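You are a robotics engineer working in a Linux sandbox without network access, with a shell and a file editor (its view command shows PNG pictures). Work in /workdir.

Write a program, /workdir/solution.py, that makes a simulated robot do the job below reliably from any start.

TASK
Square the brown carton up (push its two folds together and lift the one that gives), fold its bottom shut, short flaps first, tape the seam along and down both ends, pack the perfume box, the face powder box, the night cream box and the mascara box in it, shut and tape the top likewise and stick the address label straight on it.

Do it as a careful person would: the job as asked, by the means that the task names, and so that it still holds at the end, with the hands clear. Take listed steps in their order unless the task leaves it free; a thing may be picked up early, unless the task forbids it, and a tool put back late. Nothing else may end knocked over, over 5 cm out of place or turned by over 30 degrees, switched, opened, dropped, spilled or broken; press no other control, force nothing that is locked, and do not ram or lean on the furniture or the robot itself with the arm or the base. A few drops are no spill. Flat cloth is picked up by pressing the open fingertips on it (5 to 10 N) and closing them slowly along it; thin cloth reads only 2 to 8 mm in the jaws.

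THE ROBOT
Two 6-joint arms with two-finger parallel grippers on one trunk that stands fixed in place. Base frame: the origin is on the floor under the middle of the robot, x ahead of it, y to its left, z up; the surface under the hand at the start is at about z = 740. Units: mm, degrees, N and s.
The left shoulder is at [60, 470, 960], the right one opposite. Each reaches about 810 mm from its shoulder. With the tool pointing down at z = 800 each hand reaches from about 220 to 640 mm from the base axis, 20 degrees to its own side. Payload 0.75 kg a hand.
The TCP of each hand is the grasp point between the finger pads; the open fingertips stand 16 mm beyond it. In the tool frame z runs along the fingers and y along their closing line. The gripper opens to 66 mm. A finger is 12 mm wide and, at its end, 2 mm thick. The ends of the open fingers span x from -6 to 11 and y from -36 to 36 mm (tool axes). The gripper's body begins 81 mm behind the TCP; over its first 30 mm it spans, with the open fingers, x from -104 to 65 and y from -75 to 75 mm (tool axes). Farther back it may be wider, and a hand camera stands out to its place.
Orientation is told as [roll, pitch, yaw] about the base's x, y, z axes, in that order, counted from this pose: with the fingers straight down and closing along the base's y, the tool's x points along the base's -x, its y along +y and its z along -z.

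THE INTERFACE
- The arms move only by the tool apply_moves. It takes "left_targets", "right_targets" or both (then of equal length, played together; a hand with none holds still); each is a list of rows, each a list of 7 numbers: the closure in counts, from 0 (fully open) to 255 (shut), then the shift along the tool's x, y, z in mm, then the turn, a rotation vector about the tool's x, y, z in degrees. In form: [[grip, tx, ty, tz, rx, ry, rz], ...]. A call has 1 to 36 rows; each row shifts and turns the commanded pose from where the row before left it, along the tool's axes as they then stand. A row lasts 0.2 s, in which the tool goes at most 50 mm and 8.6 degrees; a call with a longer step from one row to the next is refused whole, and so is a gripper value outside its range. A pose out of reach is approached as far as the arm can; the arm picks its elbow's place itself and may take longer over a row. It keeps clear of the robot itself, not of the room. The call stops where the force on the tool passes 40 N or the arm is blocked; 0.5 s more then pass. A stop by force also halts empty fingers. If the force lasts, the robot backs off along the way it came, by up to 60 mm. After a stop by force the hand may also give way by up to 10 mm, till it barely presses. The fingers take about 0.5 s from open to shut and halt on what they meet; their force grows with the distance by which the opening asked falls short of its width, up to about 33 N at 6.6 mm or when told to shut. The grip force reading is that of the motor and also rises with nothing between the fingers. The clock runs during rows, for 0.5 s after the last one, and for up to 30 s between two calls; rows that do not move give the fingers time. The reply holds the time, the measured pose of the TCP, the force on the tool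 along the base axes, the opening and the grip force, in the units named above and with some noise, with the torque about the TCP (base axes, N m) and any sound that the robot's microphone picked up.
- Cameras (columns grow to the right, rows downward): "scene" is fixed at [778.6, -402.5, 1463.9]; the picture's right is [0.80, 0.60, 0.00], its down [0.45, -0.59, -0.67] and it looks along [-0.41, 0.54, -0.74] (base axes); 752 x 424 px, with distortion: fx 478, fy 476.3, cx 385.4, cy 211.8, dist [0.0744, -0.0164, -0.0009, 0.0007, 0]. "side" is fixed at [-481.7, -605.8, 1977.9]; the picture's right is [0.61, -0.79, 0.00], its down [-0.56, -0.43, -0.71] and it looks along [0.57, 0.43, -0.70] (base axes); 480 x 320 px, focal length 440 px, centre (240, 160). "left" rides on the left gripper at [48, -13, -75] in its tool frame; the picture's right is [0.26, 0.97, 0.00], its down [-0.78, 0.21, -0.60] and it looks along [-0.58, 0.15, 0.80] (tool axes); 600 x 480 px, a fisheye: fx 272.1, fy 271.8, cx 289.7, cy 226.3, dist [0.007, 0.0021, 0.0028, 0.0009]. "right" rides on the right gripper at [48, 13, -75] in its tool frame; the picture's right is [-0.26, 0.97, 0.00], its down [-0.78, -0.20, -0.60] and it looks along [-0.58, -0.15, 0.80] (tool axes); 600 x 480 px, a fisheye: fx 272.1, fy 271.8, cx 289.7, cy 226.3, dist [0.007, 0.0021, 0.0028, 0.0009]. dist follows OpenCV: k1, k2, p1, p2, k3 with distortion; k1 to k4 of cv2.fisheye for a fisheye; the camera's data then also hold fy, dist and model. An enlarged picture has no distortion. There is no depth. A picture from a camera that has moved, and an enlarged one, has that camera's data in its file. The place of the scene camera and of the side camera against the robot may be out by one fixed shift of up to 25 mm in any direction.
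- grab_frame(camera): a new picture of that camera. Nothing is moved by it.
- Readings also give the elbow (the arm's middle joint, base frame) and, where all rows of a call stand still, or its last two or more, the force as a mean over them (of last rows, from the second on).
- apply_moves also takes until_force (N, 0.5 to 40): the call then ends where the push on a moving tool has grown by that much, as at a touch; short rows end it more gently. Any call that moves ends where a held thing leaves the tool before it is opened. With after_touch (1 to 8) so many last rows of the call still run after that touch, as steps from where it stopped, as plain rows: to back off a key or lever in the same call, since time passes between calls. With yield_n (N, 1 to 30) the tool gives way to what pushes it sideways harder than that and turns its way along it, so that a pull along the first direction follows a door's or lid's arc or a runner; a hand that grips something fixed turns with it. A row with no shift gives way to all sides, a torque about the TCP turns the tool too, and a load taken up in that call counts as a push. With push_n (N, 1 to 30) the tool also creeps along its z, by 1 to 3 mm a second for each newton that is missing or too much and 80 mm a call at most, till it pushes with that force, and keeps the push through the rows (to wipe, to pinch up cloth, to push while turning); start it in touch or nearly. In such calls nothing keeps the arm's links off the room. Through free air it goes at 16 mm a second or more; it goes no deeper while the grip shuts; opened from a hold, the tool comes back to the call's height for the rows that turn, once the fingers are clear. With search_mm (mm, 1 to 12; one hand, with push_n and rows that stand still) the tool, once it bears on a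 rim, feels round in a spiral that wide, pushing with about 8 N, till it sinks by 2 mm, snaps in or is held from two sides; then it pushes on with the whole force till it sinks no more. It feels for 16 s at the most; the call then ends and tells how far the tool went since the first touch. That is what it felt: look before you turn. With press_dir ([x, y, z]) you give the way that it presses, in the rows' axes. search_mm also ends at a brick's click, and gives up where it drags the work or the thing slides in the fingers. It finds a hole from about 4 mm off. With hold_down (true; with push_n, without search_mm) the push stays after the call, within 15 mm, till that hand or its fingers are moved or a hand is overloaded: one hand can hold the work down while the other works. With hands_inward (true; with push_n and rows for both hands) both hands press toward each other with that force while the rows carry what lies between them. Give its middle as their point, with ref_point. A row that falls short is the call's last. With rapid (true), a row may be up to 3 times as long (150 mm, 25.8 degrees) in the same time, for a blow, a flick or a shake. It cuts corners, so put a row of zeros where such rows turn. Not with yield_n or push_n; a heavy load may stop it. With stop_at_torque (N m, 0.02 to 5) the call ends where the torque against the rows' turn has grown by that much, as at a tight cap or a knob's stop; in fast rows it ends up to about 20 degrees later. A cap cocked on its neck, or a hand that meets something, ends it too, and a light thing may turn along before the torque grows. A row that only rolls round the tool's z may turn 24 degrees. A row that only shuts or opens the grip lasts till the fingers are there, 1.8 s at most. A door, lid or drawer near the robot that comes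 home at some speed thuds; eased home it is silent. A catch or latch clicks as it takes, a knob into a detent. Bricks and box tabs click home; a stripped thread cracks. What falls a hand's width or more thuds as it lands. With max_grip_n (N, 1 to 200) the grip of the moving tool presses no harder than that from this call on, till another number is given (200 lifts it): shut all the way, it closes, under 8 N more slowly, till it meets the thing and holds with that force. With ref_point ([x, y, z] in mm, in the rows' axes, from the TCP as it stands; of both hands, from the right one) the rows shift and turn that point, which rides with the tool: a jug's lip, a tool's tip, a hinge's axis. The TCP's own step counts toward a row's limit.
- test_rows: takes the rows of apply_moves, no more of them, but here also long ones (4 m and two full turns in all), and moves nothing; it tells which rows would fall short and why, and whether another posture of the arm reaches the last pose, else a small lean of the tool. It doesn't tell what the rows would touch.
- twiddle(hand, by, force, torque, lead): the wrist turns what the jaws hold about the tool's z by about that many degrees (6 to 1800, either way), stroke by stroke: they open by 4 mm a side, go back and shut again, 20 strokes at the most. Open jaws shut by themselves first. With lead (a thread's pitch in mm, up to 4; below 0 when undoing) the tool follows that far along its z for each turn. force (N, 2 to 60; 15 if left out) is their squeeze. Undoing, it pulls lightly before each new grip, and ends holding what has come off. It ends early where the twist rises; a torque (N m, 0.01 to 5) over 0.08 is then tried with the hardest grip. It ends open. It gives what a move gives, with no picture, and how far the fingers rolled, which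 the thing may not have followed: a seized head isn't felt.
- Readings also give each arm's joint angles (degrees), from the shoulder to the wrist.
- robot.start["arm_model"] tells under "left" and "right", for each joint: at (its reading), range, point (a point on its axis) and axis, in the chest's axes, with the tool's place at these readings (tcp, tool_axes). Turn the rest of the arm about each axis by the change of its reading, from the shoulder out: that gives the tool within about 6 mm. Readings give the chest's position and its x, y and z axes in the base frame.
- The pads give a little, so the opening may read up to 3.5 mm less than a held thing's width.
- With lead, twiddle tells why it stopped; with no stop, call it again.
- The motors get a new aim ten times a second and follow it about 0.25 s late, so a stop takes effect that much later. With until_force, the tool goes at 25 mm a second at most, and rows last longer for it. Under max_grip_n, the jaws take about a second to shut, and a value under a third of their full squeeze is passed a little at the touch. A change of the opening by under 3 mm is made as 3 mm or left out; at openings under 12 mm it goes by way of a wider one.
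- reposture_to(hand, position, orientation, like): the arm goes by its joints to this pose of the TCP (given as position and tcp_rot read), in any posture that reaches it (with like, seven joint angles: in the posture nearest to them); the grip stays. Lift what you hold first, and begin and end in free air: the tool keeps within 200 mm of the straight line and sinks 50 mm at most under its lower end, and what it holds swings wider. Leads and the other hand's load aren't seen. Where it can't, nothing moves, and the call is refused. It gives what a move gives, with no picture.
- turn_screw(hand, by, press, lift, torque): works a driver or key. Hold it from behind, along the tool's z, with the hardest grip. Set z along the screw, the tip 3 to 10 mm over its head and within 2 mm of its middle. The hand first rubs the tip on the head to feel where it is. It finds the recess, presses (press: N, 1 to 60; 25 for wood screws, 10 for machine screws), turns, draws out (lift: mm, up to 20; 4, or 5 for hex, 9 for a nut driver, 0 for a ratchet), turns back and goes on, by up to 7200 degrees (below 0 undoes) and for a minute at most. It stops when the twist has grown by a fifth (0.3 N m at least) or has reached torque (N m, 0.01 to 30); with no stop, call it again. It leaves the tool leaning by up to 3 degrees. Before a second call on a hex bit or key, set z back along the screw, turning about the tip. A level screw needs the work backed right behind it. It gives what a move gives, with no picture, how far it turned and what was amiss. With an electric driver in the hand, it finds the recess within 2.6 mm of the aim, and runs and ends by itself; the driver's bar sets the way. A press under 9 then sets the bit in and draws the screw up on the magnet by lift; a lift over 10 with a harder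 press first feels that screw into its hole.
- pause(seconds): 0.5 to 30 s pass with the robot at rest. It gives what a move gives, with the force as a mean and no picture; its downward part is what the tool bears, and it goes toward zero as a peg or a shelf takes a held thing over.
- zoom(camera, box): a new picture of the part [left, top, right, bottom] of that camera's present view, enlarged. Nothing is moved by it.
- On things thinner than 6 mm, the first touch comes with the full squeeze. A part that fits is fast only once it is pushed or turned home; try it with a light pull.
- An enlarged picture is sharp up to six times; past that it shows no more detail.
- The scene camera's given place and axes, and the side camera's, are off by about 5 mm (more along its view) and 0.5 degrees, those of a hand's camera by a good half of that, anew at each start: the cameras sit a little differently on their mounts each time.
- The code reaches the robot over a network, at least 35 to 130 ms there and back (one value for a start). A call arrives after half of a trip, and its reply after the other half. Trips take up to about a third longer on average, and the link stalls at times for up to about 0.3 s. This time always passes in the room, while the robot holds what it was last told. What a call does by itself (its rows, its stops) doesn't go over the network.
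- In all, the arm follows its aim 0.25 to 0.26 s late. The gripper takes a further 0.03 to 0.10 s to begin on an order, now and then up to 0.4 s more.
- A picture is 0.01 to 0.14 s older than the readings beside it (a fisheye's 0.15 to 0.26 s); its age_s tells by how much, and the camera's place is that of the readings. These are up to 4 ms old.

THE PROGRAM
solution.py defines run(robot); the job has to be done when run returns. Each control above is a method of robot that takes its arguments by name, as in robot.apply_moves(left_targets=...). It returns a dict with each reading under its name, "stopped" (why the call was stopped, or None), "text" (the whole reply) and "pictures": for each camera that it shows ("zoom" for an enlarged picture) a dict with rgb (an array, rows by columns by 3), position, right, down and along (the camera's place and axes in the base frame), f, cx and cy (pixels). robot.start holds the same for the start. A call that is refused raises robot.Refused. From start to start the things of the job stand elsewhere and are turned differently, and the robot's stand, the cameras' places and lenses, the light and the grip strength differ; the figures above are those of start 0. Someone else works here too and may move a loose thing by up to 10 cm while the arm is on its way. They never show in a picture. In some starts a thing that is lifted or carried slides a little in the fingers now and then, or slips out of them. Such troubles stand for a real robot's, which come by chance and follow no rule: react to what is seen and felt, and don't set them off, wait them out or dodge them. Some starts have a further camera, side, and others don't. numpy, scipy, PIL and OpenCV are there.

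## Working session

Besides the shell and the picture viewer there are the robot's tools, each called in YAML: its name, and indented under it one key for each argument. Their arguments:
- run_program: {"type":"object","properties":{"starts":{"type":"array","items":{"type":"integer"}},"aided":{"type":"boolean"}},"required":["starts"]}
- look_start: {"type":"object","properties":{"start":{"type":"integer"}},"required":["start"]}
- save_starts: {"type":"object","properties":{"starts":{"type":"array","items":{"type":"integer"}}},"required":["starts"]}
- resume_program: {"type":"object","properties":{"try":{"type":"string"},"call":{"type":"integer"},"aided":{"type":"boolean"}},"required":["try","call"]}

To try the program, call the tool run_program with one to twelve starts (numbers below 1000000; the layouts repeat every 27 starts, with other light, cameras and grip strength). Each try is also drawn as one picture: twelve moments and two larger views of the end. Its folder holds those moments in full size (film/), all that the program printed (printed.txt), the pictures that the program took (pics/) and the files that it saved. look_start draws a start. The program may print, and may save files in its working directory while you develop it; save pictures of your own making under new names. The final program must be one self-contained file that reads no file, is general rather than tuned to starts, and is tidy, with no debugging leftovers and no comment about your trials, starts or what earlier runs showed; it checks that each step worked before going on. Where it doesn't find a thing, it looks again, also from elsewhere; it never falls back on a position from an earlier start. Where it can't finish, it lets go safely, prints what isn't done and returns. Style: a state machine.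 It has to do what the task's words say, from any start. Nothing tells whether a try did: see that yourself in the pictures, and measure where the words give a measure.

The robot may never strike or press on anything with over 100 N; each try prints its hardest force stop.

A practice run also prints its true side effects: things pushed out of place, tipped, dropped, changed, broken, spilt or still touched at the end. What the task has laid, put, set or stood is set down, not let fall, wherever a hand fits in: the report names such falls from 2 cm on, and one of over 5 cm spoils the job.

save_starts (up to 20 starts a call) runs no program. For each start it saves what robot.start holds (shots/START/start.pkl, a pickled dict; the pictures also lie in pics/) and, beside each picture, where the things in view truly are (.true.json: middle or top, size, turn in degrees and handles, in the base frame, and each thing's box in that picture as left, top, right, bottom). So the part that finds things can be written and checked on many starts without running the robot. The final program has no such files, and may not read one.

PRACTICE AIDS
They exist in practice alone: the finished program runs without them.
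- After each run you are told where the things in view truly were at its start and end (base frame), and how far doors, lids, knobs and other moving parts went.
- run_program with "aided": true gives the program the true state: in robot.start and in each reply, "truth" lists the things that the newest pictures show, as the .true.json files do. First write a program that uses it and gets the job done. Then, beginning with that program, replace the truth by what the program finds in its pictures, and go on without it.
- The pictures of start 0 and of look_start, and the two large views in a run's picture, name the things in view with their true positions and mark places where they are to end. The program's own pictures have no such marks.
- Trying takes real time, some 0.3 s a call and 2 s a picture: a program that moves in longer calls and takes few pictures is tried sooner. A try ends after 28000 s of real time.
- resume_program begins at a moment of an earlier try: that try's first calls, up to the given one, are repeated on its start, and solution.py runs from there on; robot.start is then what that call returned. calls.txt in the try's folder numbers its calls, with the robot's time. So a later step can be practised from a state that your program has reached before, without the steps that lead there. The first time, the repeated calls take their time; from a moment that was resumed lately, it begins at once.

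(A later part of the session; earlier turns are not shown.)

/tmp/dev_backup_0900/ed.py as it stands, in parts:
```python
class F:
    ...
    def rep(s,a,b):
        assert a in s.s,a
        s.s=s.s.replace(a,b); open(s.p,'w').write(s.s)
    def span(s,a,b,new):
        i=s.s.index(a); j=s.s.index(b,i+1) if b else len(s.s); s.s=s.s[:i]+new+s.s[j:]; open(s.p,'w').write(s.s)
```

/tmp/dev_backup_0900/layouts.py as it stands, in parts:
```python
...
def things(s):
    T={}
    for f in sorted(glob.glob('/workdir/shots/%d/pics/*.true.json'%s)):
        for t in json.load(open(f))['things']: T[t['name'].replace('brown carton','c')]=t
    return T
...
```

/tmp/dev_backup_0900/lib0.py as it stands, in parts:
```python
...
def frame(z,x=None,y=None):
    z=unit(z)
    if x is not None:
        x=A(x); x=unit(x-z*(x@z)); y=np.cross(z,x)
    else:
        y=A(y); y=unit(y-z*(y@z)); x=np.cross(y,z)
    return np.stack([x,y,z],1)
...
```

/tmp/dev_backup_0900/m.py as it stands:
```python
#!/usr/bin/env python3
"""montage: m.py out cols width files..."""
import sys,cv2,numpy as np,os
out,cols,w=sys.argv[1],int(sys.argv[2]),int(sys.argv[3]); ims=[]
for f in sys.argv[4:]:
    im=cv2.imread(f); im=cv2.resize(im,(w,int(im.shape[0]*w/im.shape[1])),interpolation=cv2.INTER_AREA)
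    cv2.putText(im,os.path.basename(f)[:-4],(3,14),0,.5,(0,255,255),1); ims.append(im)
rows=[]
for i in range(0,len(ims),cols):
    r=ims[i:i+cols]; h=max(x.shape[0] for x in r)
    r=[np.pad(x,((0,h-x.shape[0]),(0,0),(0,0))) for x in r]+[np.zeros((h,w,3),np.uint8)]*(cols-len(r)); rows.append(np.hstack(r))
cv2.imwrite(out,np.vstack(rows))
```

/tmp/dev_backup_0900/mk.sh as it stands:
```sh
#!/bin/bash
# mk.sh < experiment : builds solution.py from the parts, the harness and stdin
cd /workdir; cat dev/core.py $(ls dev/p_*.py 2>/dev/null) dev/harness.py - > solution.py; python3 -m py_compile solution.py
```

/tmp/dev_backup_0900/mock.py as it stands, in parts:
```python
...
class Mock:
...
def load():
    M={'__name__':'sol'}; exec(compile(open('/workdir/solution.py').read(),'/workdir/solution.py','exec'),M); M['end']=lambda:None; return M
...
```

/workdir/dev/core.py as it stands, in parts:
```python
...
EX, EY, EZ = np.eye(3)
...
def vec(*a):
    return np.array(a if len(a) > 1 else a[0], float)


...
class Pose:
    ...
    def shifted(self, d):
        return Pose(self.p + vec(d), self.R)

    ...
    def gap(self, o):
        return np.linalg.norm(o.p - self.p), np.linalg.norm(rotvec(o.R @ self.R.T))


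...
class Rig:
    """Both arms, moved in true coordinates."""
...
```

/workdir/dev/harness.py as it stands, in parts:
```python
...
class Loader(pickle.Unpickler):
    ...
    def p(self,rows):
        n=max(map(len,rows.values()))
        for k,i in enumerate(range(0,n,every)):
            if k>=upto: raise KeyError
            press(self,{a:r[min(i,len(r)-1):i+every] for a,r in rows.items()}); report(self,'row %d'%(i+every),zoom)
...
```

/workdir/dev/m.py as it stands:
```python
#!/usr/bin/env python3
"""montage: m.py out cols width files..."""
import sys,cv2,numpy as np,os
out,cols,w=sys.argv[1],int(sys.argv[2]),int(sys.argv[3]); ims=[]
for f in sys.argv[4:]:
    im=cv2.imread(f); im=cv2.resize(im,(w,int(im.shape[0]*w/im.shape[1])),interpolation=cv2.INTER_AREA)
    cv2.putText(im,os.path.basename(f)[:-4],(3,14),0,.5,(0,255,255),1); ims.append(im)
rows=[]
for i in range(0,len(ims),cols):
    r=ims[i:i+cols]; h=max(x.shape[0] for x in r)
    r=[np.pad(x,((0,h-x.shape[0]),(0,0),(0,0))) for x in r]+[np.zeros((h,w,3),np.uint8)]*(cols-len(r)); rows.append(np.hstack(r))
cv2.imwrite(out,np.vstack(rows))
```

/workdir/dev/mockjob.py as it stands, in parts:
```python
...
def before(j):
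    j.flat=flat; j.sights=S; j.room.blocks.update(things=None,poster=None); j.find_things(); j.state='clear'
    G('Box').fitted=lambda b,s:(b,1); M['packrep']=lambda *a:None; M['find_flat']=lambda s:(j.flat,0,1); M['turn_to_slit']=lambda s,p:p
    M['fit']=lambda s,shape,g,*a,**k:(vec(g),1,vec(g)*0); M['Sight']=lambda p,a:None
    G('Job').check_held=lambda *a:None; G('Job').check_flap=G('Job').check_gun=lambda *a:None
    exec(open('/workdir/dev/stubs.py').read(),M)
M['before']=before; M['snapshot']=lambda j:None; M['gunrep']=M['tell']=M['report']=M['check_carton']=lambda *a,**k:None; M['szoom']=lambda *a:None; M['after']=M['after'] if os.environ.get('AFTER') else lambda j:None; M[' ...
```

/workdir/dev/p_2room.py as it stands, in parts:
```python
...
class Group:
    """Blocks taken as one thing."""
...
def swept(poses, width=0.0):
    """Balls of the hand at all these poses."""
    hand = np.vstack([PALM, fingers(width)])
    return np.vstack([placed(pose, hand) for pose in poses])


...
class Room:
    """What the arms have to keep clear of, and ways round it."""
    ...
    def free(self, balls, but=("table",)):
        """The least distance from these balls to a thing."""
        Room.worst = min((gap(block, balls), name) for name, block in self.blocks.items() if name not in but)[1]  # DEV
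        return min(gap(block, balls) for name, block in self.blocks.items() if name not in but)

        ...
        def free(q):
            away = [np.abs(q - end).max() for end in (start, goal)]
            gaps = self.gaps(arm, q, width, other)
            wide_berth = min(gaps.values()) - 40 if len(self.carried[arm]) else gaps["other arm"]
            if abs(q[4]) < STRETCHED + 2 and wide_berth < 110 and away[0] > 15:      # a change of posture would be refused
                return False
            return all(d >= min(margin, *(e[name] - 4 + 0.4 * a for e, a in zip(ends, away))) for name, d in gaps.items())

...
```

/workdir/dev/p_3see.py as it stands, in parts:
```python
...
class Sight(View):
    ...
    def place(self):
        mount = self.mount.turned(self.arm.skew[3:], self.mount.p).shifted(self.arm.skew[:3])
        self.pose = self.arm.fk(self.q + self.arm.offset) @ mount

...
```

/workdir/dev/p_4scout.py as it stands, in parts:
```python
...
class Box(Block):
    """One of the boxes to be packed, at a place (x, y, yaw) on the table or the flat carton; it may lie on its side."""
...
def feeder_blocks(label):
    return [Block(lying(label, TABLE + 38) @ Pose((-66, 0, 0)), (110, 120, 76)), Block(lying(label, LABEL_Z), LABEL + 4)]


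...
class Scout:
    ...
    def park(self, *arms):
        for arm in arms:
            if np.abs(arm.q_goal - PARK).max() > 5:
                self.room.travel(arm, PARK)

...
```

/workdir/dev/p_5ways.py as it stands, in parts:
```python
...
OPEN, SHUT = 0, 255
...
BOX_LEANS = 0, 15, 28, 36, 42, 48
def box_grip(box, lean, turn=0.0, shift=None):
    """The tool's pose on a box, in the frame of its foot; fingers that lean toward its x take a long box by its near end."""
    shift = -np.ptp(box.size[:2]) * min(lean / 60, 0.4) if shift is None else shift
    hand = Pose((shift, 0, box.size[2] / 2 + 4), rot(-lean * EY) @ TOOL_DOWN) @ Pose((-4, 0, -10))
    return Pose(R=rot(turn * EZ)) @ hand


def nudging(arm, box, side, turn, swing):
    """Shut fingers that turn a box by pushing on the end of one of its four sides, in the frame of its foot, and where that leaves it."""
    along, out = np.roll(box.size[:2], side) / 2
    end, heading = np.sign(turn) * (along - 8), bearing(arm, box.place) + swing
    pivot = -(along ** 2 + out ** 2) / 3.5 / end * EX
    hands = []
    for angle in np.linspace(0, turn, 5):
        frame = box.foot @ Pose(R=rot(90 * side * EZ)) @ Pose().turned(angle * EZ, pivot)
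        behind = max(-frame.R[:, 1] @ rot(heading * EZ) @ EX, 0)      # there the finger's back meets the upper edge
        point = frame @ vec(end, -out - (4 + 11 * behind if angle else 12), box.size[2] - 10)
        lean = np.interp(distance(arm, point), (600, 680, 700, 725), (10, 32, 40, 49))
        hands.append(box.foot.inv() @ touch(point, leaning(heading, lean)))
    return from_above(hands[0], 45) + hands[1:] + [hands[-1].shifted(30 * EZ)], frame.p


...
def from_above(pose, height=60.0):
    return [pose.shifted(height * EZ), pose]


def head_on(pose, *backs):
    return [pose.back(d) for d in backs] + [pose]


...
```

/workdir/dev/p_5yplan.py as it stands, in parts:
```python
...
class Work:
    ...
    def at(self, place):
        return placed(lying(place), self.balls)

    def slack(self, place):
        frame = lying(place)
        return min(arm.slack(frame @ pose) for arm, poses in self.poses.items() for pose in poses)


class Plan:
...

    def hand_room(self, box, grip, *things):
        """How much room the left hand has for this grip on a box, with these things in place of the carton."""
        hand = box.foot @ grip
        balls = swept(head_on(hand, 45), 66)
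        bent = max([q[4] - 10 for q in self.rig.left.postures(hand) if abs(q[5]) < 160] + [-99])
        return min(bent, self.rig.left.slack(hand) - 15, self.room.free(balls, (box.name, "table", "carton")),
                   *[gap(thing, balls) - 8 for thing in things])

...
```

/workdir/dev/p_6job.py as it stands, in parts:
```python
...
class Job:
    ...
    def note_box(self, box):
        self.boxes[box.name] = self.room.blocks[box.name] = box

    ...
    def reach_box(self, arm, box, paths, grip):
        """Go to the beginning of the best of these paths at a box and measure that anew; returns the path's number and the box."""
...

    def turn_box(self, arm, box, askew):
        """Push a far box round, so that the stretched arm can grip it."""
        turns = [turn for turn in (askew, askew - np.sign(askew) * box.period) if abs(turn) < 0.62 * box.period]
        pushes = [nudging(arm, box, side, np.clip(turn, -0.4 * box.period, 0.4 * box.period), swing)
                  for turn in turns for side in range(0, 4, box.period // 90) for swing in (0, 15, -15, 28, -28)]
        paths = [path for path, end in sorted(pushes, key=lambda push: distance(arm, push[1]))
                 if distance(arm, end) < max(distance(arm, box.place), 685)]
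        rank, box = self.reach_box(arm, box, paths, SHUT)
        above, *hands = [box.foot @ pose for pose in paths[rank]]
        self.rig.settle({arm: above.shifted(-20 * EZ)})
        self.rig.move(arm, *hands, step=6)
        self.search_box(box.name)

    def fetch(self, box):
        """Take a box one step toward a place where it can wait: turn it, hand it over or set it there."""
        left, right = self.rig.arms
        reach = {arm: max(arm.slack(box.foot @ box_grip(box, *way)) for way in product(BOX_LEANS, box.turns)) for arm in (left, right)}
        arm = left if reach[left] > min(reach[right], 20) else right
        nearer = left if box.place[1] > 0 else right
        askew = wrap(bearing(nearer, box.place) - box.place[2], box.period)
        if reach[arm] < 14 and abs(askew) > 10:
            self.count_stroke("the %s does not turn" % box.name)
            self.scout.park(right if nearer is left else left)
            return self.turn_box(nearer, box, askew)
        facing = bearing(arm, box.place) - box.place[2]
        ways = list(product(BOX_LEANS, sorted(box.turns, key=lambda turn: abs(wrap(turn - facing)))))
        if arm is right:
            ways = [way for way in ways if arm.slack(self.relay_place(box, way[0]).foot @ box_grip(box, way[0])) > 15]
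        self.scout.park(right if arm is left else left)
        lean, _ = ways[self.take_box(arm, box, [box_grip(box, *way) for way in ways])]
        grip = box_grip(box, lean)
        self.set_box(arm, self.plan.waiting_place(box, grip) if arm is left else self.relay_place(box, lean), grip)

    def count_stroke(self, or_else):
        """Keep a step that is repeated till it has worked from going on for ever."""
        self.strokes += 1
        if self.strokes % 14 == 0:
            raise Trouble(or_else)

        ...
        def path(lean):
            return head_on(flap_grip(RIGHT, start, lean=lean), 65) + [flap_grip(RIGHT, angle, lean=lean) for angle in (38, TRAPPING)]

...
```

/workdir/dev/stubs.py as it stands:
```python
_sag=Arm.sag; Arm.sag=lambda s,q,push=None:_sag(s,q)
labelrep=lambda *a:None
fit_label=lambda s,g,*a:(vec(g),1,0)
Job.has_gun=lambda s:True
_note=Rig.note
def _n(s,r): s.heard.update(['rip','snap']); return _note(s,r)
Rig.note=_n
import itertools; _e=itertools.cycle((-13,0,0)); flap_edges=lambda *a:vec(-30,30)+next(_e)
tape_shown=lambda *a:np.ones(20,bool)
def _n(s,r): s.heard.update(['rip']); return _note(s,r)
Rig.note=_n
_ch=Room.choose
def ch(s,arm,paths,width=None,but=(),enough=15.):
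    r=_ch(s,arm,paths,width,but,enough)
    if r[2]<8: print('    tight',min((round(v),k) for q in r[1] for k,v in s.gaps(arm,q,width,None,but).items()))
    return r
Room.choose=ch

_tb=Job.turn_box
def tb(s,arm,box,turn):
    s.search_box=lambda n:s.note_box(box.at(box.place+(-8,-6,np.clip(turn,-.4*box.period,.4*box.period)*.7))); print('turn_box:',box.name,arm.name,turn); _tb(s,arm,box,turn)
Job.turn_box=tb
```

```bash
cd /workdir; cat dev/core.py
```

```text
import re
from collections import Counter
from itertools import product

import cv2
import numpy as np
from scipy.ndimage import binary_opening, distance_transform_edt, map_coordinates
from scipy.optimize import least_squares
from scipy.spatial.distance import cdist
from scipy.spatial.transform import Rotation

TABLE = 740.0
EX, EY, EZ = np.eye(3)
TOOL_DOWN = np.diag([-1.0, 1.0, -1.0])
STRETCHED = 12.0    # rows stall where the wrist is bent less than this
NO_LOAD = 0.0, np.zeros(3)      # a load's mass and its middle in the tool's frame


class Trouble(Exception):
    """A step did not work."""


class Stopped(Trouble):
    """An arm was stopped on its way."""


# ---------------------------------------------------------------- geometry

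def vec(*a):
    return np.array(a if len(a) > 1 else a[0], float)


def unit(v):
    v = vec(v)
    return v / np.linalg.norm(v)


def cross(a, b):
    return np.array([a[1] * b[2] - a[2] * b[1], a[2] * b[0] - a[0] * b[2], a[0] * b[1] - a[1] * b[0]])


def rot(v):
    """Rotation matrix of a rotation vector in degrees."""
    return cv2.Rodrigues(np.radians(vec(v)))[0]


def rotvec(R):
    return Rotation.from_matrix(R).as_rotvec(degrees=True)


def tool_axes(z, x=None, y=None):
    """Tool orientation from the fingers' direction and a rough x or y axis."""
    z = unit(z)
    if x is None:
        x = cross(vec(y), z)
    x = unit(vec(x) - z * (vec(x) @ z))
    return np.stack([x, cross(z, x), z], 1)


def sind(a):
    return np.sin(np.radians(a))


def cosd(a):
    return np.cos(np.radians(a))


def wrap(a, period=360.0):
    return (a + period / 2) % period - period / 2


class Pose:
    """A place and an orientation."""

    def __init__(self, p=(0, 0, 0), R=None):
        self.p = vec(p)
        self.R = np.eye(3) if R is None else R

    def __matmul__(self, o):
        if isinstance(o, Pose):
            return Pose(self.p + self.R @ o.p, self.R @ o.R)
        return vec(o) @ self.R.T + self.p

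    def inv(self):
        return Pose(-self.R.T @ self.p, self.R.T)

    def shifted(self, d):
        return Pose(self.p + vec(d), self.R)

    def back(self, d):
        return Pose(self.p - d * self.R[:, 2], self.R)

    def turned(self, v, about):
        Q = rot(v)
        return Pose(vec(about) + Q @ (self.p - vec(about)), Q @ self.R)

    def toward(self, o, t):
        return Pose(self.p + t * (o.p - self.p), rot(t * rotvec(o.R @ self.R.T)) @ self.R)

    def gap(self, o):
        return np.linalg.norm(o.p - self.p), np.linalg.norm(rotvec(o.R @ self.R.T))


# ---------------------------------------------------------------- arms

class Arm:
    """One arm: kinematics, its joints' give and friction, and where it was last told to be."""

    JOINTS = [0, 1, 3, 4, 5, 6]
    GIVE = vec(0.68, 0.22, 0.2, 0.9, 0.45, 4.8)          # degrees per N m

    def __init__(self, name, start):
        m, chest = start["arm_model"][name], vec(start["chest position"])
        self.name, self.side = name, 1 if name == "left" else -1
        self.at = vec(m["at"])[self.JOINTS]
        self.limits = vec(m["range"])[self.JOINTS]
        self.points = vec(m["point"])[self.JOINTS] + chest
        self.axes = np.array([unit(m["axis"][i]) for i in self.JOINTS])
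        u, _, vt = np.linalg.svd(vec(m["tool_axes"]).T)
        self.home = Pose(vec(m["tcp"]) + chest, u @ vt)
        self.lengths = np.linalg.norm(np.diff([*self.points[[1, 2, 4]], self.home.p], axis=0), axis=1)
        self.offset = np.zeros(6)    # true joint angles less those read
        self.skew = np.zeros(6)      # how the camera sits off its given place
        self.table_tone = vec(-0.26, 0.03, 5.05)
        self.load = NO_LOAD
        self.grip = 0
        self.friction = vec(0.1, 0.65, 0.39, 0.14, 0.17, 0.17)      # degrees by which a moving joint trails
        self.lag = np.zeros(6)      # the way each joint last moved
        self.trim = np.zeros(6)
        self.read(start)
        self.guess_aim()
        self.q_goal = self.q + self.offset

    def chain(self, q):
        R, t, points, axes = np.eye(3), np.zeros(3), np.empty((6, 3)), np.empty((6, 3))
        turn = self.axes * np.radians(q - self.at)[:, None]
        for i in range(6):
            points[i], axes[i] = R @ self.points[i] + t, R @ self.axes[i]
            R = R @ cv2.Rodrigues(turn[i])[0]
            t = points[i] - R @ self.points[i]
        return Pose(R @ self.home.p + t, R @ self.home.R), points, axes

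    def fk(self, q):
        return self.chain(q)[0]

    def ik(self, goal, q, rounds=40):
        """Joint angles for a pose, from a first guess, and by how much they miss it."""
        q = vec(q)
        for _ in range(rounds):
            pose, points, axes = self.chain(q)
            e = np.concatenate([goal.p - pose.p, 200 * np.radians(rotvec(goal.R @ pose.R.T))])
            if e @ e < 0.002:
                break
            J = np.vstack([np.cross(axes, pose.p - points).T, 200 * axes.T])
            d = np.degrees(J.T @ np.linalg.solve(J @ J.T + 30 * np.eye(6), e))
            q = np.clip(q + d * min(1, 20 / np.abs(d).max()), *self.limits.T)
        return q, np.linalg.norm(e)

    def wrist(self, goal):
        """From the shoulder to the wrist, for this pose of the tool."""
        return goal.back(self.lengths[2]).p - self.points[1]

    def slack(self, goal):
        """How much reach is left at this pose, before the elbow is straight or the shoulder on its stop."""
        (a, b, _), w = self.lengths, self.wrist(goal)
        lowest = 78.7 - (self.limits[1, 1] - 3)
        elbow = a * vec(cosd(lowest), sind(lowest))
        far = b - np.linalg.norm((np.hypot(*w[:2]), w[2]) - elbow) if w[2] < elbow[1] else np.inf
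        return min(a + b - np.linalg.norm(w), far)

    def postures(self, goal):
        """The joint angles that reach a pose with the elbow up: one set for each way of the wrist."""
        (a, b, _), w = self.lengths, self.wrist(goal)
        d = np.linalg.norm(w)
        if not 80 < d < a + b - 1:
            return []
        rise = np.degrees(np.arcsin(w[2] / d))
        upper = rise + np.degrees(np.arccos((a * a + d * d - b * b) / (2 * a * d)))
        fore = rise - np.degrees(np.arccos((b * b + d * d - a * a) / (2 * b * d)))
        heading = np.degrees(np.arctan2(w[1], w[0]))
        M = (rot(heading * EZ) @ rot(-fore * EY)).T @ goal.R @ rot(-90 * EY)
        roll, pitch, twist = np.degrees([np.arctan2(M[1, 0], -M[2, 0]), np.arccos(np.clip(M[0, 0], -1, 1)),
                                         np.arctan2(M[0, 1], M[0, 2])])
        out = []
        for sign, half in ((1, 0), (-1, 180)):
            q = vec(-self.side * heading, 78.7 - upper, 11.3 + upper - fore,
                    wrap(half - self.side * roll), sign * pitch, wrap(half - self.side * twist))
            if np.all(q > self.limits[:, 0]) and np.all(q < self.limits[:, 1]):
                out.append(q)
        return out

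    def follow(self, poses, q):
        """The joint angles along a path, beginning near q; None if the arm cannot follow it."""
        out = []
        for pose in poses:
            q_new, miss = self.ik(pose, q, 12)
            if miss > 1 or (out and np.abs(q_new - q).max() > 25):
                return None
            q = q_new
            out.append(q)
        return np.array(out)

    def entries(self, poses):
        """The ways in which the arm can follow a path, the one with the least swing first."""
        ways = [self.follow(poses, q) for q in self.postures(poses[0])]
        ways = [w for w in ways if w is not None and np.abs(w[:, 4]).min() > STRETCHED + 2
                and np.all(np.abs(vec(w, w - self.offset) - self.limits.mean(1)) < np.ptp(self.limits, axis=1) / 2 - 3)]
        return sorted(ways, key=lambda w: np.abs(w[0] - self.q_goal).sum() + np.abs(np.diff(w, axis=0)).sum())

    def read(self, reply):
        n = self.name
        turn = Rotation.from_euler("xyz", reply[n + "_tcp_rot"], degrees=True).as_matrix()
        self.reading = Pose(reply[n + "_position"], turn @ TOOL_DOWN)
        self.q = self.ik(self.reading, vec(reply[n + "_joint angles"])[self.JOINTS], 3)[0]
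        self.width = reply[n + "_width"]
        self.force = vec(reply.get(n + "_mean force", reply[n + "_contact_force"]))
        self.moment = vec(reply[n + "_moment"])

    @property
    def pose(self):
        """Where the tool truly is."""
        return self.fk(self.q + self.offset)

    def sag(self, q, push=None):
        """How far the joints give under the arm's weight, its load and a push of the tool."""
        pose, P, axes = self.chain(q)
        weights = [(0.4 * P[1] + 0.6 * P[2], 0.48, 2), (0.4 * P[2] + 0.6 * P[3], 0.2, 3),
                   (0.4 * P[3] + 0.6 * P[4], 0.25, 4), (P[5], 0.07, 5), (pose.back(110).p, 0.42, 6),
                   (pose @ self.load[1], self.load[0], 6)]
        forces = [(at, -9.81 * kg * EZ, n) for at, kg, n in weights]
        if push is not None:
            forces.append((pose @ push[1], -vec(push[0]), 6))
        torque = np.zeros(6)
        for at, f, n in forces:
            torque[:n] += np.sum(axes[:n] * np.cross(at - P[:n], f), 1) / 1000
        return self.GIVE * torque

    def solve(self, track):
        """The joint angles for a track of poses or joint angles, from where the arm is."""
        q, out = self.q_goal, []
        for goal in track:
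            q, miss = self.ik(goal, q) if isinstance(goal, Pose) else (goal, 0)
            if miss > 6:
                raise Trouble("the %s arm does not reach %s" % (self.name, goal.p.round()))
            out.append(q)
        return out

    def rows(self, angles, grips, pushes):
        """Rows that take the true arm through these joint angles; notes the new aim."""
        q, rows = self.q_goal, []
        for q_new, grip, push in zip(angles, grips, pushes):
            self.lag = np.clip(self.lag + (q_new - q) / 0.12, -1, 1)
            q = q_new
            self.q_aim = q - self.offset - self.sag(q, push) + self.friction * self.lag + self.trim
            aim = self.fk(self.q_aim)
            step = self.aim.inv() @ aim
            shift, turn = step.p, rotvec(step.R)
            scale = min(1, 49.5 / max(np.linalg.norm(shift), 1e-6), 8.5 / max(np.linalg.norm(turn), 1e-6))
            self.aim = self.aim @ Pose(shift * scale, rot(turn * scale))
            self.grip = self.grip if grip is None else grip
            rows.append([int(self.grip)] + (np.r_[shift, turn] * scale).tolist())
        self.q_goal = q
        return rows

    def learn(self):
        """After a move through free air, put what is left of the miss down to trim and friction."""
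        miss = self.q_goal - self.offset - self.q
        if np.abs(miss).max() < 2.5:
            print("   learn", self.name, (miss * 100).round(), self.lag, (self.trim * 100).round(), (self.friction * 100).round()) if LOUD else 0  # DEV
            moved = np.abs(self.lag) == 1
            self.trim = np.clip(self.trim + 0.5 * miss * moved, -1.5, 1.5)
            self.friction = np.clip(self.friction + 0.25 * miss * moved * self.lag, 0, 1.5)
            self.lag = np.where(np.abs(miss) > 0.05, np.sign(miss), self.lag)

    def guess_aim(self):
        """Work out the aim from the force that the motors report."""
        pose, P, axes = self.chain(self.q)
        torque = np.sum(axes * (np.cross(pose.p - P, self.force) / 1000 + self.moment), 1)
        self.q_aim = self.q - self.sag(self.q) - self.GIVE * torque
        self.aim = self.fk(self.q_aim)
        self.q_goal, self.lag = self.q + self.offset, np.zeros(6)

    @property
    def goal(self):
        """Where the tool was last sent."""
        return self.fk(self.q_goal)


def sample(start, ways, step, turn=6.0):
    """Poses along straight legs through the ways, at most so far apart."""
    out = []
    for way in ways:
        mm, deg = start.gap(way)
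        n = max(1, int(np.ceil(max(mm / step, deg / turn))))
        out += [start.toward(way, (i + 1) / n) for i in range(n)]
        start = way
    return out


def dense(ways, step=25.0):
    return [ways[0]] + sample(ways[0], ways[1:], step, 8.0)


class Rig:
    """Both arms, moved in true coordinates."""

    def __init__(self, robot):
        self.robot = robot
        self.left, self.right = Arm("left", robot.start), Arm("right", robot.start)
        self.arms = (self.left, self.right)
        self.heard = Counter()

    def note(self, reply):
        for line in reply["text"].splitlines():
            if line.startswith("heard"):
                self.heard.update(re.findall("[a-z]+", line))
        for arm in self.arms:
            arm.read(reply)
        return reply

    def play(self, tracks, grips=None, pushes=None, free=False, **options):
        """Play lists of poses, one pose a row, on one or both arms."""
        n = max(len(t) for t in tracks.values())

        def padded(items):
            items = items if isinstance(items, list) else [items]
            return items + items[-1:] * (n - len(items))

        angles = {arm: arm.solve(padded(track)) for arm, track in tracks.items()}
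        rows = {arm: arm.rows(qs, padded((grips or {}).get(arm)), padded((pushes or {}).get(arm)))
                for arm, qs in angles.items()}
        for i in range(0, n, 36):
            targets = {arm.name + "_targets": r[i:i + 36] for arm, r in rows.items()}
            stopped = self.note(self.robot.apply_moves(**targets, **options))["stopped"]
            if stopped:
                self.regain(stopped, *self.arms)
        if free:
            for arm in tracks:
                arm.learn()

    def regain(self, why, *arms):
        """After a stop, find out what these arms now aim at."""
        self.note(self.robot.pause(seconds=0.8))
        for arm in arms:
            arm.guess_aim()
        raise Trouble(why) if "left the tool" in why else Stopped(why)

    def move(self, arm, *ways, step=30.0, turn=6.0, grip=None, push=None, **options):
        self.play({arm: sample(arm.goal, ways, step, turn)}, {arm: grip}, {arm: push}, **options)

    def move_all(self, ways, step=30.0, turn=6.0, **options):
        self.play({arm: sample(arm.goal, way, step, turn) for arm, way in ways.items()}, **options)

    def settle(self, goals, within=1.0):
        """Go to these poses in free air and take out what the joints' friction leaves."""
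        for _ in range(4):
            self.move_all({arm: [goal] for arm, goal in goals.items()}, 15.0, free=True)
            if all(arm.pose.gap(goal)[0] < within for arm, goal in goals.items()):
                break

    def swing(self, arm, q, grip=None):
        """Go to these joint angles, all joints turning evenly."""
        line = np.linspace(arm.q_goal, q, 41)
        stretched = np.flatnonzero(np.abs(line[:, 4]) < STRETCHED)
        if len(stretched):
            first, last = line[np.clip(stretched[[0, -1]] + (-1, 1), 0, 40)]
            self.glide(arm, first, grip)
            for stop in np.linspace(first, last, int(np.abs(last - first).max() / 60) + 2)[1:]:
                self.reposture(arm, stop)
        self.glide(arm, q, grip)

    def glide(self, arm, q, grip):
        n = int(np.abs(q - arm.q_goal).sum() / 3) + 2
        track, last = [], arm.q_goal
        for t in np.linspace(0, 1, n)[1:]:
            here = arm.q_goal + t * (q - arm.q_goal)
            mm, deg = arm.fk(last).gap(arm.fk(here))
            if mm > 25 or deg > 4.5 or np.abs(here - last).max() > 5 or t == 1:
                track.append(here)
                last = here
        self.play({arm: track}, {arm: grip}, free=True)
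        self.confirm(arm)

    def reposture(self, arm, q):
        """Take the wrist through its stretched position, where rows would stall."""
        arm.rows([q], [None], [None])
        arm.aim = arm.fk(arm.q_aim)
        turn = Rotation.from_matrix(arm.aim.R @ TOOL_DOWN).as_euler("xyz", degrees=True)
        try:
            self.note(self.robot.reposture_to(hand=arm.name, position=arm.aim.p.tolist(), orientation=turn.tolist(),
                                              like=np.insert(arm.q_aim, 2, 0).tolist()))
        except self.robot.Refused as why:
            self.regain(str(why), arm)
        self.confirm(arm)

    def confirm(self, arm):
        mm, deg = arm.pose.gap(arm.goal)
        if mm > 20 or deg > 12 or np.abs(arm.q + arm.offset - arm.q_goal).max() > 20:
            self.regain("the %s arm is not where it was sent" % arm.name, arm)

    def set_grip(self, grips, force=200):
        """Open or shut the fingers, pressing no harder than the force."""
        for arm, grip in grips.items():
            arm.grip = grip
        rows = {arm.name + "_targets": [[int(grip), 0, 0, 0, 0, 0, 0]] for arm, grip in grips.items()}
        self.note(self.robot.apply_moves(**rows, max_grip_n=force))


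def opening(width):
    """The grip value for an opening in mm."""
    return round(255 * (1 - min(width, 66) / 66))
```

```bash
cd /workdir; grep -n "class Box" -A62 dev/p_3see.py dev/p_4scout.py | cut -d- -f3- | cut -c1-170; grep -n "def feeder_blocks" -A8 dev/p_*.py; cat dev/ed.py
```

```text
dev/p_4scout.py:127:class Box(Block):
    """One of the boxes to be packed, at a place (x, y, yaw) on the table or the flat carton; it may lie on its side."""

    def __init__(self, name, place=(0, 0, 0), z=TABLE, tipped=False):
        self.name, self.place, self.z, self.tipped = name, vec(place), z, tipped
        self.foot, self.ground = lying(place, z), "table" if z == TABLE else "card"
        self.colour, size = BOXES[name]
        size = size[[0, 2, 1]] if tipped else size
        self.period = 90 if size[0] == size[1] else 180      # the turn after which it looks the same
        self.turns = range(0, 360, self.period)
        super().__init__(lying(place, z + size[2] / 2), size)

    def at(self, place, z=TABLE):
        return Box(self.name, place, z, self.tipped)

    def fitted(self, sights):
        """The box where the pictures show it, and the share of its outline that agrees."""
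        place, share, _ = fit(sights, lambda x: [self.at(x, self.z)], self.place, (10, 10, 15),
                              "not " + self.ground, (9, 5, 3), 4.0, self.ground)
        return self.at(place, self.z), share

    def found(self, sights, others, area):
        """The same after a search of this area, leaving out where the other blocks are."""
        points = level(*area, 3.0, self.pose.p[2])
        votes = np.mean([s.shows(self.colour, points) for s in sights], 0)
        body, above = (solid(sights, p) * solid(sights, p, 1, self.ground) for p in (points, points + (self.size[2] / 2 + 32) * EZ))
        for block in others:
            body *= block.distance(points * (1, 1, 0) + (0, 0, block.pose.p[2])) > 4
        score, best = body * (1 - above) * (0.3 + np.minimum(2 * votes, 1)), (self, 0.0)
        for _ in range(3):
            guess = self.at(scan(np.float32(score), area[0], 3.0, self.size[:2])[0], self.z)
            box, share = guess.fitted(sights)
            inside = box.distance(points) < 0
            if votes[inside].sum() > 0.1 * inside.sum() and share > best[1]:
                best = box, share
            if best[1] > 0.75:
                break
            score[guess.distance(points) < 5] = 0
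        return best


def fit_label(sights, guess, z=LABEL_Z, reaches=(8, 5, 3)):
    return fit(sights, lambda x: [Block(lying(x, z), LABEL)], guess, (8, 8, 10), "white", reaches, 3.0, "not white")


def feeder_blocks(label):
    return [Block(lying(label, TABLE + 38) @ Pose((-66, 0, 0)), (110, 120, 76)), Block(lying(label, LABEL_Z), LABEL + 4)]


def find_label(sights, area):
    """Search the pictures for the label that hangs over the feeder's edge."""
    points = level(*area, 3.0, LABEL_Z)
    white, above, below = (np.mean([s.shows("white", points + z * EZ) for s in sights], 0) for z in (0, 45, -45))
    score = np.float32((white - np.maximum(above, below)) * solid(sights, points))
    best = None, 0.0
    for _ in range(6):
        guess, _ = scan(score, area[0], 3.0, LABEL[:2])
        score[Block(lying(guess, LABEL_Z), LABEL).distance(points) < 15] = 0
        place, share, _ = fit_label(sights, guess)
        for way in (place, place + (0, 0, 180)):
            body = feeder_blocks(way)[0].pose @ level((-40, -45), (81, 91), 10.0, 10)
            if solid(sights, body, 2).mean() > 0.9 and share > best[1]:
                best = way, share
dev/p_4scout.py:172:def feeder_blocks(label):
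dev/p_4scout.py-173-    return [Block(lying(label, TABLE + 38) @ Pose((-66, 0, 0)), (110, 120, 76)), Block(lying(label, LABEL_Z), LABEL + 4)]
dev/p_4scout.py-174-
dev/p_4scout.py-175-
dev/p_4scout.py-176-def find_label(sights, area):
dev/p_4scout.py-177-    """Search the pictures for the label that hangs over the feeder's edge."""
dev/p_4scout.py-178-    points = level(*area, 3.0, LABEL_Z)
dev/p_4scout.py-179-    white, above, below = (np.mean([s.shows("white", points + z * EZ) for s in sights], 0) for z in (0, 45, -45))
dev/p_4scout.py-180-    score = np.float32((white - np.maximum(above, below)) * solid(sights, points))
class F:
    def __init__(s,p): s.p='/workdir/dev/'+p; s.s=open(s.p).read()
    def rep(s,a,b):
        assert a in s.s,a
        s.s=s.s.replace(a,b); open(s.p,'w').write(s.s)
    def span(s,a,b,new):
        i=s.s.index(a); j=s.s.index(b,i+1) if b else len(s.s); s.s=s.s[:i]+new+s.s[j:]; open(s.p,'w').write(s.s)
```

```bash
cd /workdir/dev; python3 - <<'E'
from ed import F
f=F('p_5ways.py')
f.rep('''    return from_above(hands[0], 45) + hands[1:] + [hands[-1].shifted(30 * EZ)], frame.p
''','''    return from_above(hands[0], 45) + hands[1:] + [hands[-1].shifted(30 * EZ)], box.at((*frame.p[:2], box.place[2] + 0.8 * turn))
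''')
f=F('p_5yplan.py')
f.rep('''    def hand_room(self, box, grip, *things):''','''    def grip_room(self, arm, box):
        """By how much the arm's best grip on a box is within its reach and clear of other things."""
        hands = [box.foot @ box_grip(box, *way) for way in product(BOX_LEANS, box.turns)]
        return max(min(arm.slack(hand) - 14, self.room.free(swept([hand], 66), (box.name, "table", "carton")) + 2) for hand in hands)

    def hand_room(self, box, grip, *things):''')
f=F('p_6job.py')
f.span('''    def turn_box(self, arm, box, askew):''','''        above, *hands = [box.foot''','''    def turn_box(self, arm, box):
        """Push a box round that lies too far off, or too near something, to be gripped as it is."""
        pushes = [nudging(arm, box, side, share * box.period, swing) for share in (0.4, -0.4, 0.25, -0.25, 0.1, -0.1)
                  for side in range(0, 4, box.period // 90) for swing in (0, 15, -15, 28, -28)]
        gains = [self.plan.grip_room(arm, pushed) - self.plan.grip_room(arm, box) for _, pushed in pushes]
        paths = [pushes[i][0] for i in np.argsort(np.negative(gains), kind="stable") if gains[i] > 2]
        print("   gains", sorted(vec(gains).round())[::-5])  # DEV
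        rank, box = self.reach_box(arm, box, paths, SHUT)
        self.pushed = [b for p, b in pushes if p is paths[rank]][0]; print("   pushed to", self.pushed.place)  # DEV
''')
f.span('''        reach = {arm: max(arm.slack''','''        facing = bearing''','''        room = {arm: self.plan.grip_room(arm, box) for arm in (left, right)}
        arm = left if room[left] > min(room[right], 6) else right
        if room[arm] < 0:
            self.count_stroke("there is no way to grip the " + box.name)
            arm, other = (left, right) if box.place[1] > 0 else (right, left)
            self.scout.park(other)
            return self.turn_box(arm, box)
''')
f=F('stubs.py')
f.span('''def tb(s,arm,box,turn):''','''Job.turn_box=tb''','''def tb(s,arm,box):
    s.search_box=lambda n:s.note_box(s.pushed); print('turn_box:',box.name,arm.name,box.place); _tb(s,arm,box)
''')
E
cd ..; (echo "END='drag'"; cat dev/std.txt) | dev/mk.sh; time dev/mj.sh 111_start69 111_start56 111_start77 111_start79 111_start59; for r in 69 56 77 79 59; do grep -h -B1 -A4 "gains" /tmp/mock/111_start$r.txt | cut -c1-200; done; ls runs | tail -40 | tr '\n' ' '
```

```text
-- 111_start69
turn_box: mascara box right [ 666.6 -120.1 149.4]
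clear tight (1, 'feeder');turn_box: mascara box right [ 664.9 -132.3 185.4]
clear: the right arm has no posture for its way
turn_box: mascara box right [ 664.9 -132.3 185.4]
clear: the right arm has no posture for its way
turn_box: mascara box right [ 664.9 -132.3 185.4]
clear: the right arm has no posture for its way
turn_box: mascara box right [ 664.9 -132.3 185.4]
clear: the right arm has no posture for its way
== end at done (call 60, 78 s) 8 to do
-- 111_start56
turn_box: face powder box right [629.3 -58.6 81.3]
== end at drag (call 110, 158 s) 8 to do
-- 111_start77
== end at drag (call 73, 110 s) 8 to do
-- 111_start79
turn_box: face powder box right [549.9 -9.6 84.3]
== end at drag (call 80, 126 s) 8 to do
-- 111_start59
== end at drag (call 91, 136 s) 8 to do
turn_box: mascara box right [ 666.6 -120.1  149.4]
   gains [np.float64(72.0), np.float64(72.0), np.float64(64.0), np.float64(52.0), np.float64(41.0), np.float64(33.0), np.float64(15.0), np.float64(-21.0), np.float64(-29.0), np.float64(-35.0), np.floa
    tight (1, 'feeder')
   enter right 10 [34. 58. 54. -6. 27.  9.] [32. 57. 52. -1. 43.  2.] 1
   box mascara box [0. 0. 0.] 1
   pushed to [ 664.9 -132.3  185.4]
--
turn_box: mascara box right [ 664.9 -132.3  185.4]
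   gains [np.float64(1.0), np.float64(1.0), np.float64(-5.0), np.float64(-9.0), np.float64(-12.0), np.float64(-20.0), np.float64(-21.0), np.float64(-26.0), np.float64(-45.0), np.float64(-65.0), np.flo
clear: the right arm has no posture for its way
== back_off (call 45, 62 s)
== clear (call 48, 66 s)
turn_box: mascara box right [ 664.9 -132.3  185.4]
   gains [np.float64(1.0), np.float64(1.0), np.float64(-5.0), np.float64(-9.0), np.float64(-12.0), np.float64(-20.0), np.float64(-21.0), np.float64(-26.0), np.float64(-45.0), np.float64(-65.0), np.flo
clear: the right arm has no posture for its way
== back_off (call 49, 66 s)
== clear (call 52, 70 s)
turn_box: mascara box right [ 664.9 -132.3  185.4]
   gains [np.float64(1.0), np.float64(1.0), np.float64(-5.0), np.float64(-9.0), np.float64(-12.0), np.float64(-20.0), np.float64(-21.0), np.float64(-26.0), np.float64(-45.0), np.float64(-65.0), np.flo
clear: the right arm has no posture for its way
== back_off (call 53, 70 s)
== clear (call 55, 73 s)
turn_box: mascara box right [ 664.9 -132.3  185.4]
   gains [np.float64(1.0), np.float64(1.0), np.float64(-5.0), np.float64(-9.0), np.float64(-12.0), np.float64(-20.0), np.float64(-21.0), np.float64(-26.0), np.float64(-45.0), np.float64(-65.0), np.flo
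clear: the right arm has no posture for its way
== back_off (call 56, 73 s)
== give_up (call 57, 74 s)
== finish (call 58, 74 s)
turn_box: face powder box right [629.3 -58.6  81.3]
   gains [np.float64(53.0), np.float64(49.0), np.float64(46.0), np.float64(43.0), np.float64(37.0), np.float64(36.0), np.float64(36.0), np.float64(35.0), np.float64(34.0), np.float64(34.0), np.float64
   enter right 5 [40. 59. 54. -8. 22. 10.] [38. 58. 52. -2. 37.  4.] 27
   box face powder box [0. 0. 0.] 1
   pushed to [631.5 -72.  110.1]
== clear (call 44, 63 s)
turn_box: face powder box right [549.9  -9.6  84.3]
   gains [np.float64(43.0), np.float64(42.0), np.float64(41.0), np.float64(38.0), np.float64(34.0), np.float64(32.0), np.float64(32.0), np.float64(27.0), np.float64(24.0), np.float64(23.0), np.float64
   enter right 0 [39. 57. 52.  4. 38. -7.] [41. 56. 52.  1. 48. -3.] 43
   box face powder box [0. 0. 0.] 1
   pushed to [537.5  -4.2  55.5]
== clear (call 29, 44 s)
090_start6 091_start6 092_start6 093_start6 094_start6 095_start6 096_start6 097_start6 098_start6 099_start6 100_start6 101_start6 102_start6 103_start6 104_start6 105_start6 106_start1 106_start12 106_start18 106_start22 106_start4 107_start22 108_start4 109_start6 110_start27 110_start28 110_start29 110_start31 110_start39 110_start45 111_start27 111_start31 111_start56 111_start57 111_start59 111_start69 111_start77 111_start79 112_start77 113_start77 
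real	1m10.196s
user	1m57.016s
sys	0m1.857s
```

```bash
cd /workdir; ls runs/111_start69/ runs/111_start69/film | head -30; python3 - <<'E'
from PIL import Image
im=Image.open('/workdir/start0/pics/000_scene.png'); print(im.size)
import glob
f=sorted(glob.glob('/workdir/runs/111_start69/film/*'))
print([ (x[-20:],Image.open(x).size) for x in f])
E
```

```text
runs/111_start69/:
calls.txt
film
film.png
pics
printed.txt
shots.pkl
snap_086.job
snap_086.key
snap_087.job
snap_087.key
snap_105.job
snap_105.key
snap_124.job
snap_124.key
snap_126.job
snap_126.key
snap_129.job
snap_129.key
snap_130.job
snap_130.key
snap_133.job
snap_133.key
snap_134.job
snap_134.key
solution.py

runs/111_start69/film:
00_0s.png
01_19s.png
(752, 424)
[('art69/film/00_0s.png', (640, 400)), ('rt69/film/01_19s.png', (640, 400)), ('rt69/film/02_34s.png', (640, 400)), ('rt69/film/03_56s.png', (640, 400)), ('rt69/film/04_81s.png', (640, 400)), ('rt69/film/05_97s.png', (640, 400)), ('t69/film/06_117s.png', (640, 400)), ('t69/film/07_133s.png', (640, 400)), ('t69/film/08_171s.png', (640, 400)), ('t69/film/09_203s.png', (640, 400)), ('t69/film/10_220s.png', (640, 400)), ('t69/film/11_225s.png', (640, 400))]
```

look_start:
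  start: 69

```text
time_s: 0.0
left_position: [359.1, 213.4, 1018.7]
left_tcp_rot: [0.6, 0.6, -0.2]
left_contact_force: [0.6, -0.2, -0.4]
left_moment: [-0.01, 0.0, -0.03]
left_width: 66.0
left_grasp_force: 0.0
left_joint angles: [40.7, 7.6, 0.0, 88.4, -0.1, 84.9, 40.5]
left_elbow: [134.8, 406.1, 1250.2]
right_position: [347.8, -689.8, 1009.4]
right_tcp_rot: [0.9, 1.4, -0.1]
right_contact_force: [0.6, -0.3, -0.3]
right_moment: [-0.02, 0.01, 0.01]
right_width: 66.0
right_grasp_force: 0.0
right_joint angles: [-37.3, 2.3, 0.0, 96.9, -0.1, 82.4, -37.2]
right_elbow: [117.0, -513.0, 1257.0]
chest position: [-0.0, 0.1, 959.8]
chest axes: [[1.0, 0.0, 0.0], [0.0, 1.0, 0.0], [0.0, 0.0, 1.0]]
pictures: runs/114_start69/pics/000_scene.png, runs/114_start69/pics/000_right.png, runs/114_start69/pics/000_left.png, runs/114_start69/pics/000_side.png
```

```bash
cd /workdir; python3 dev/m.py v/a.png 2 750 runs/114_start69/pics/000_scene.png runs/114_start69/pics/000_side.png runs/111_start69/film/08_171s.png runs/111_start69/film/09_203s.png
```

```text
(no output)
```

View /workdir/v/a.png

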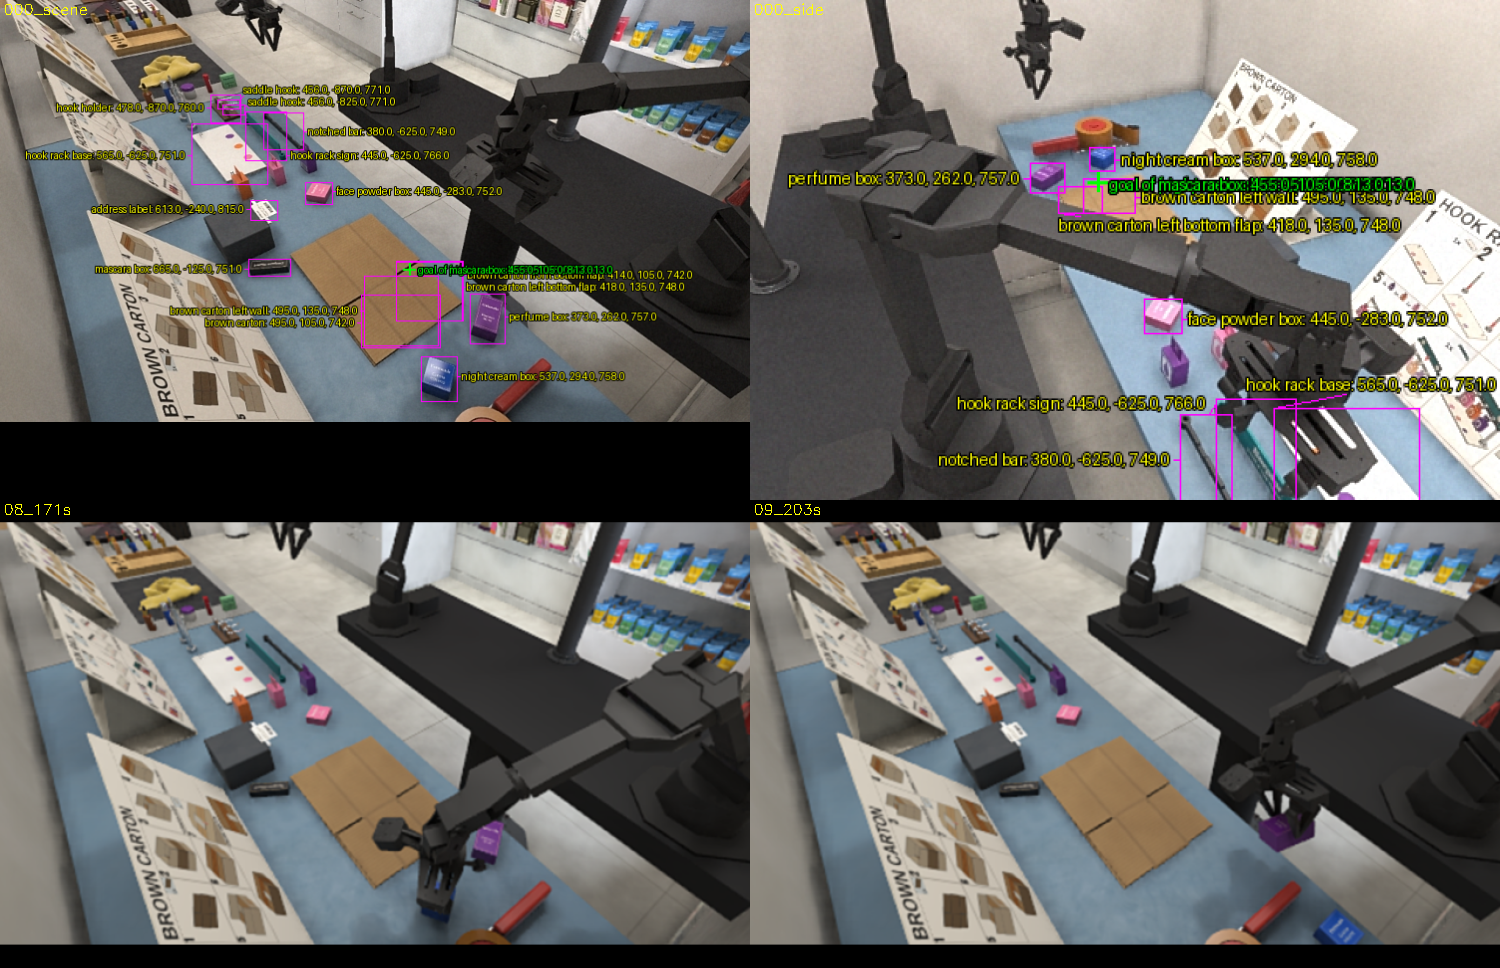

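```bash
cd /workdir; cat dev/offjob.py | head -20; cat > /tmp/t15.py <<'E'
import sys; sys.path.insert(0,'/workdir/dev'); import mock, numpy as np
M=mock.load(); globals().update(M); r=mock.Mock(M,15); rig=Rig(r); room=Room(rig); R=rig.right
fd=Group(feeder_blocks(vec(616.4,-236.2,180.3)))
for place in ((665,-132,5),(664,-137,20),(666,-128,-8)):
  box=Box('mascara box',place); print(place)
  for shift in (-24,-32):
    for up in (0,4):
      out=[]
      for lean in (15,22,28,32,36,42):
        h=(box.foot@box_grip(box,lean,0,shift)).shifted(up*EZ)
        out.append((lean,round(R.slack(h)),round(gap(fd,swept(head_on(h,90,45),66)))))
      print(shift,up,out)
E
python3 /tmp/t15.py
```

```text
"""offline job from a recorded survey: job=offjob('073_start6')"""
exec(open('/workdir/dev/ol.py').read())
def offjob(run):
    S,A=shots(run,'survey')
    class RB: start=pickle.load(open('/workdir/shots/%d/start.pkl'%(int(run.split('start')[1])%27),'rb'))
    j=Job(RB)
    for a in j.rig.arms: a.offset,a.skew=A[a.name].offset,A[a.name].skew; a.q_goal=PARK.copy()
    for s in S: s.place()
    j.flat=vec(list(map(float,[l for l in open('/workdir/runs/%s/printed.txt'%run) if l.startswith('flat')][0].split('[')[1].split(']')[0].split())))
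    j.sights=S; j.room.blocks.update(things=None,poster=None); j.find_things(); return j
def topview(j,extra=()):
    P=level((150,-500),(650,1250),2.,TABLE+10); im=np.full(P.shape[:2]+(3,),200,np.uint8); im[P[...,0]<j.plan.edge]=120
    for n,b in j.room.blocks.items():
        if n!='table': im[(b.distance(P.reshape(-1,3))<0).reshape(P.shape[:2])]={'carton':(90,150,200),'gun':(0,0,200),'feeder':(40,40,40),'clutter':(0,120,0)}.get(n,(200,0,200))
    px=lambda p:tuple(np.int32((vec(p[:2])-(150,-500))/2)[::-1].tolist())
    for b in j.plan.busy:
        if b[2]-b[3]<TABLE+45: cv2.circle(im,px(b),0,(255,0,0),-1)
    for x,(a,b) in [(j.plan.station,(100,70)),(j.plan.square,(116,170))]+list(extra): cv2.polylines(im,[np.int32([px(lying(x)@(u*a,v*b,0)) for u,v in((1,1),(1,-1),(-1,-1),(-1,1))])],True,(0,255,255),1)
    return im[::-1,::-1].copy()
(665, -132, 5)
-24 0 [(15, -32, -6), (22, -13, -6), (28, 2, -6), (32, 11, -6), (36, 18, -6), (42, 27, -7)]
-24 4 [(15, -32, -5), (22, -12, -6), (28, 3, -6), (32, 12, -6), (36, 20, -6), (42, 29, -7)]
-32 0 [(15, -25, -6), (22, -6, -6), (28, 9, -7), (32, 17, -7), (36, 25, -5), (42, 33, -1)]
-32 4 [(15, -25, -6), (22, -5, -6), (28, 10, -7), (32, 19, -7), (36, 26, -5), (42, 35, -1)]
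(664, -137, 20)
-24 0 [(15, -23, -13), (22, -1, -13), (28, 16, -14), (32, 25, -15), (36, 34, -16), (42, 45, -17)]
-24 4 [(15, -22, -13), (22, 0, -13), (28, 17, -14), (32, 27, -15), (36, 36, -16), (42, 46, -17)]
-32 0 [(15, -15, -14), (22, 6, -16), (28, 23, -17), (32, 33, -18), (36, 41, -18), (42, 52, -15)]
-32 4 [(15, -15, -14), (22, 7, -16), (28, 24, -17), (32, 34, -18), (36, 43, -18), (42, 53, -15)]
(666, -128, -8)
-24 0 [(15, -45, -4), (22, -29, -3), (28, -16, -2), (32, -10, 0), (36, -4, 4), (42, 3, 5)]
-24 4 [(15, -44, -2), (22, -28, -1), (28, -15, -1), (32, -8, 0), (36, -2, 4), (42, 4, 5)]
-32 0 [(15, -39, -3), (22, -23, -2), (28, -11, 4), (32, -4, 6), (36, 2, 7), (42, 8, 10)]
-32 4 [(15, -38, -2), (22, -22, -1), (28, -10, 4), (32, -3, 6), (36, 3, 7), (42, 9, 10)]
```

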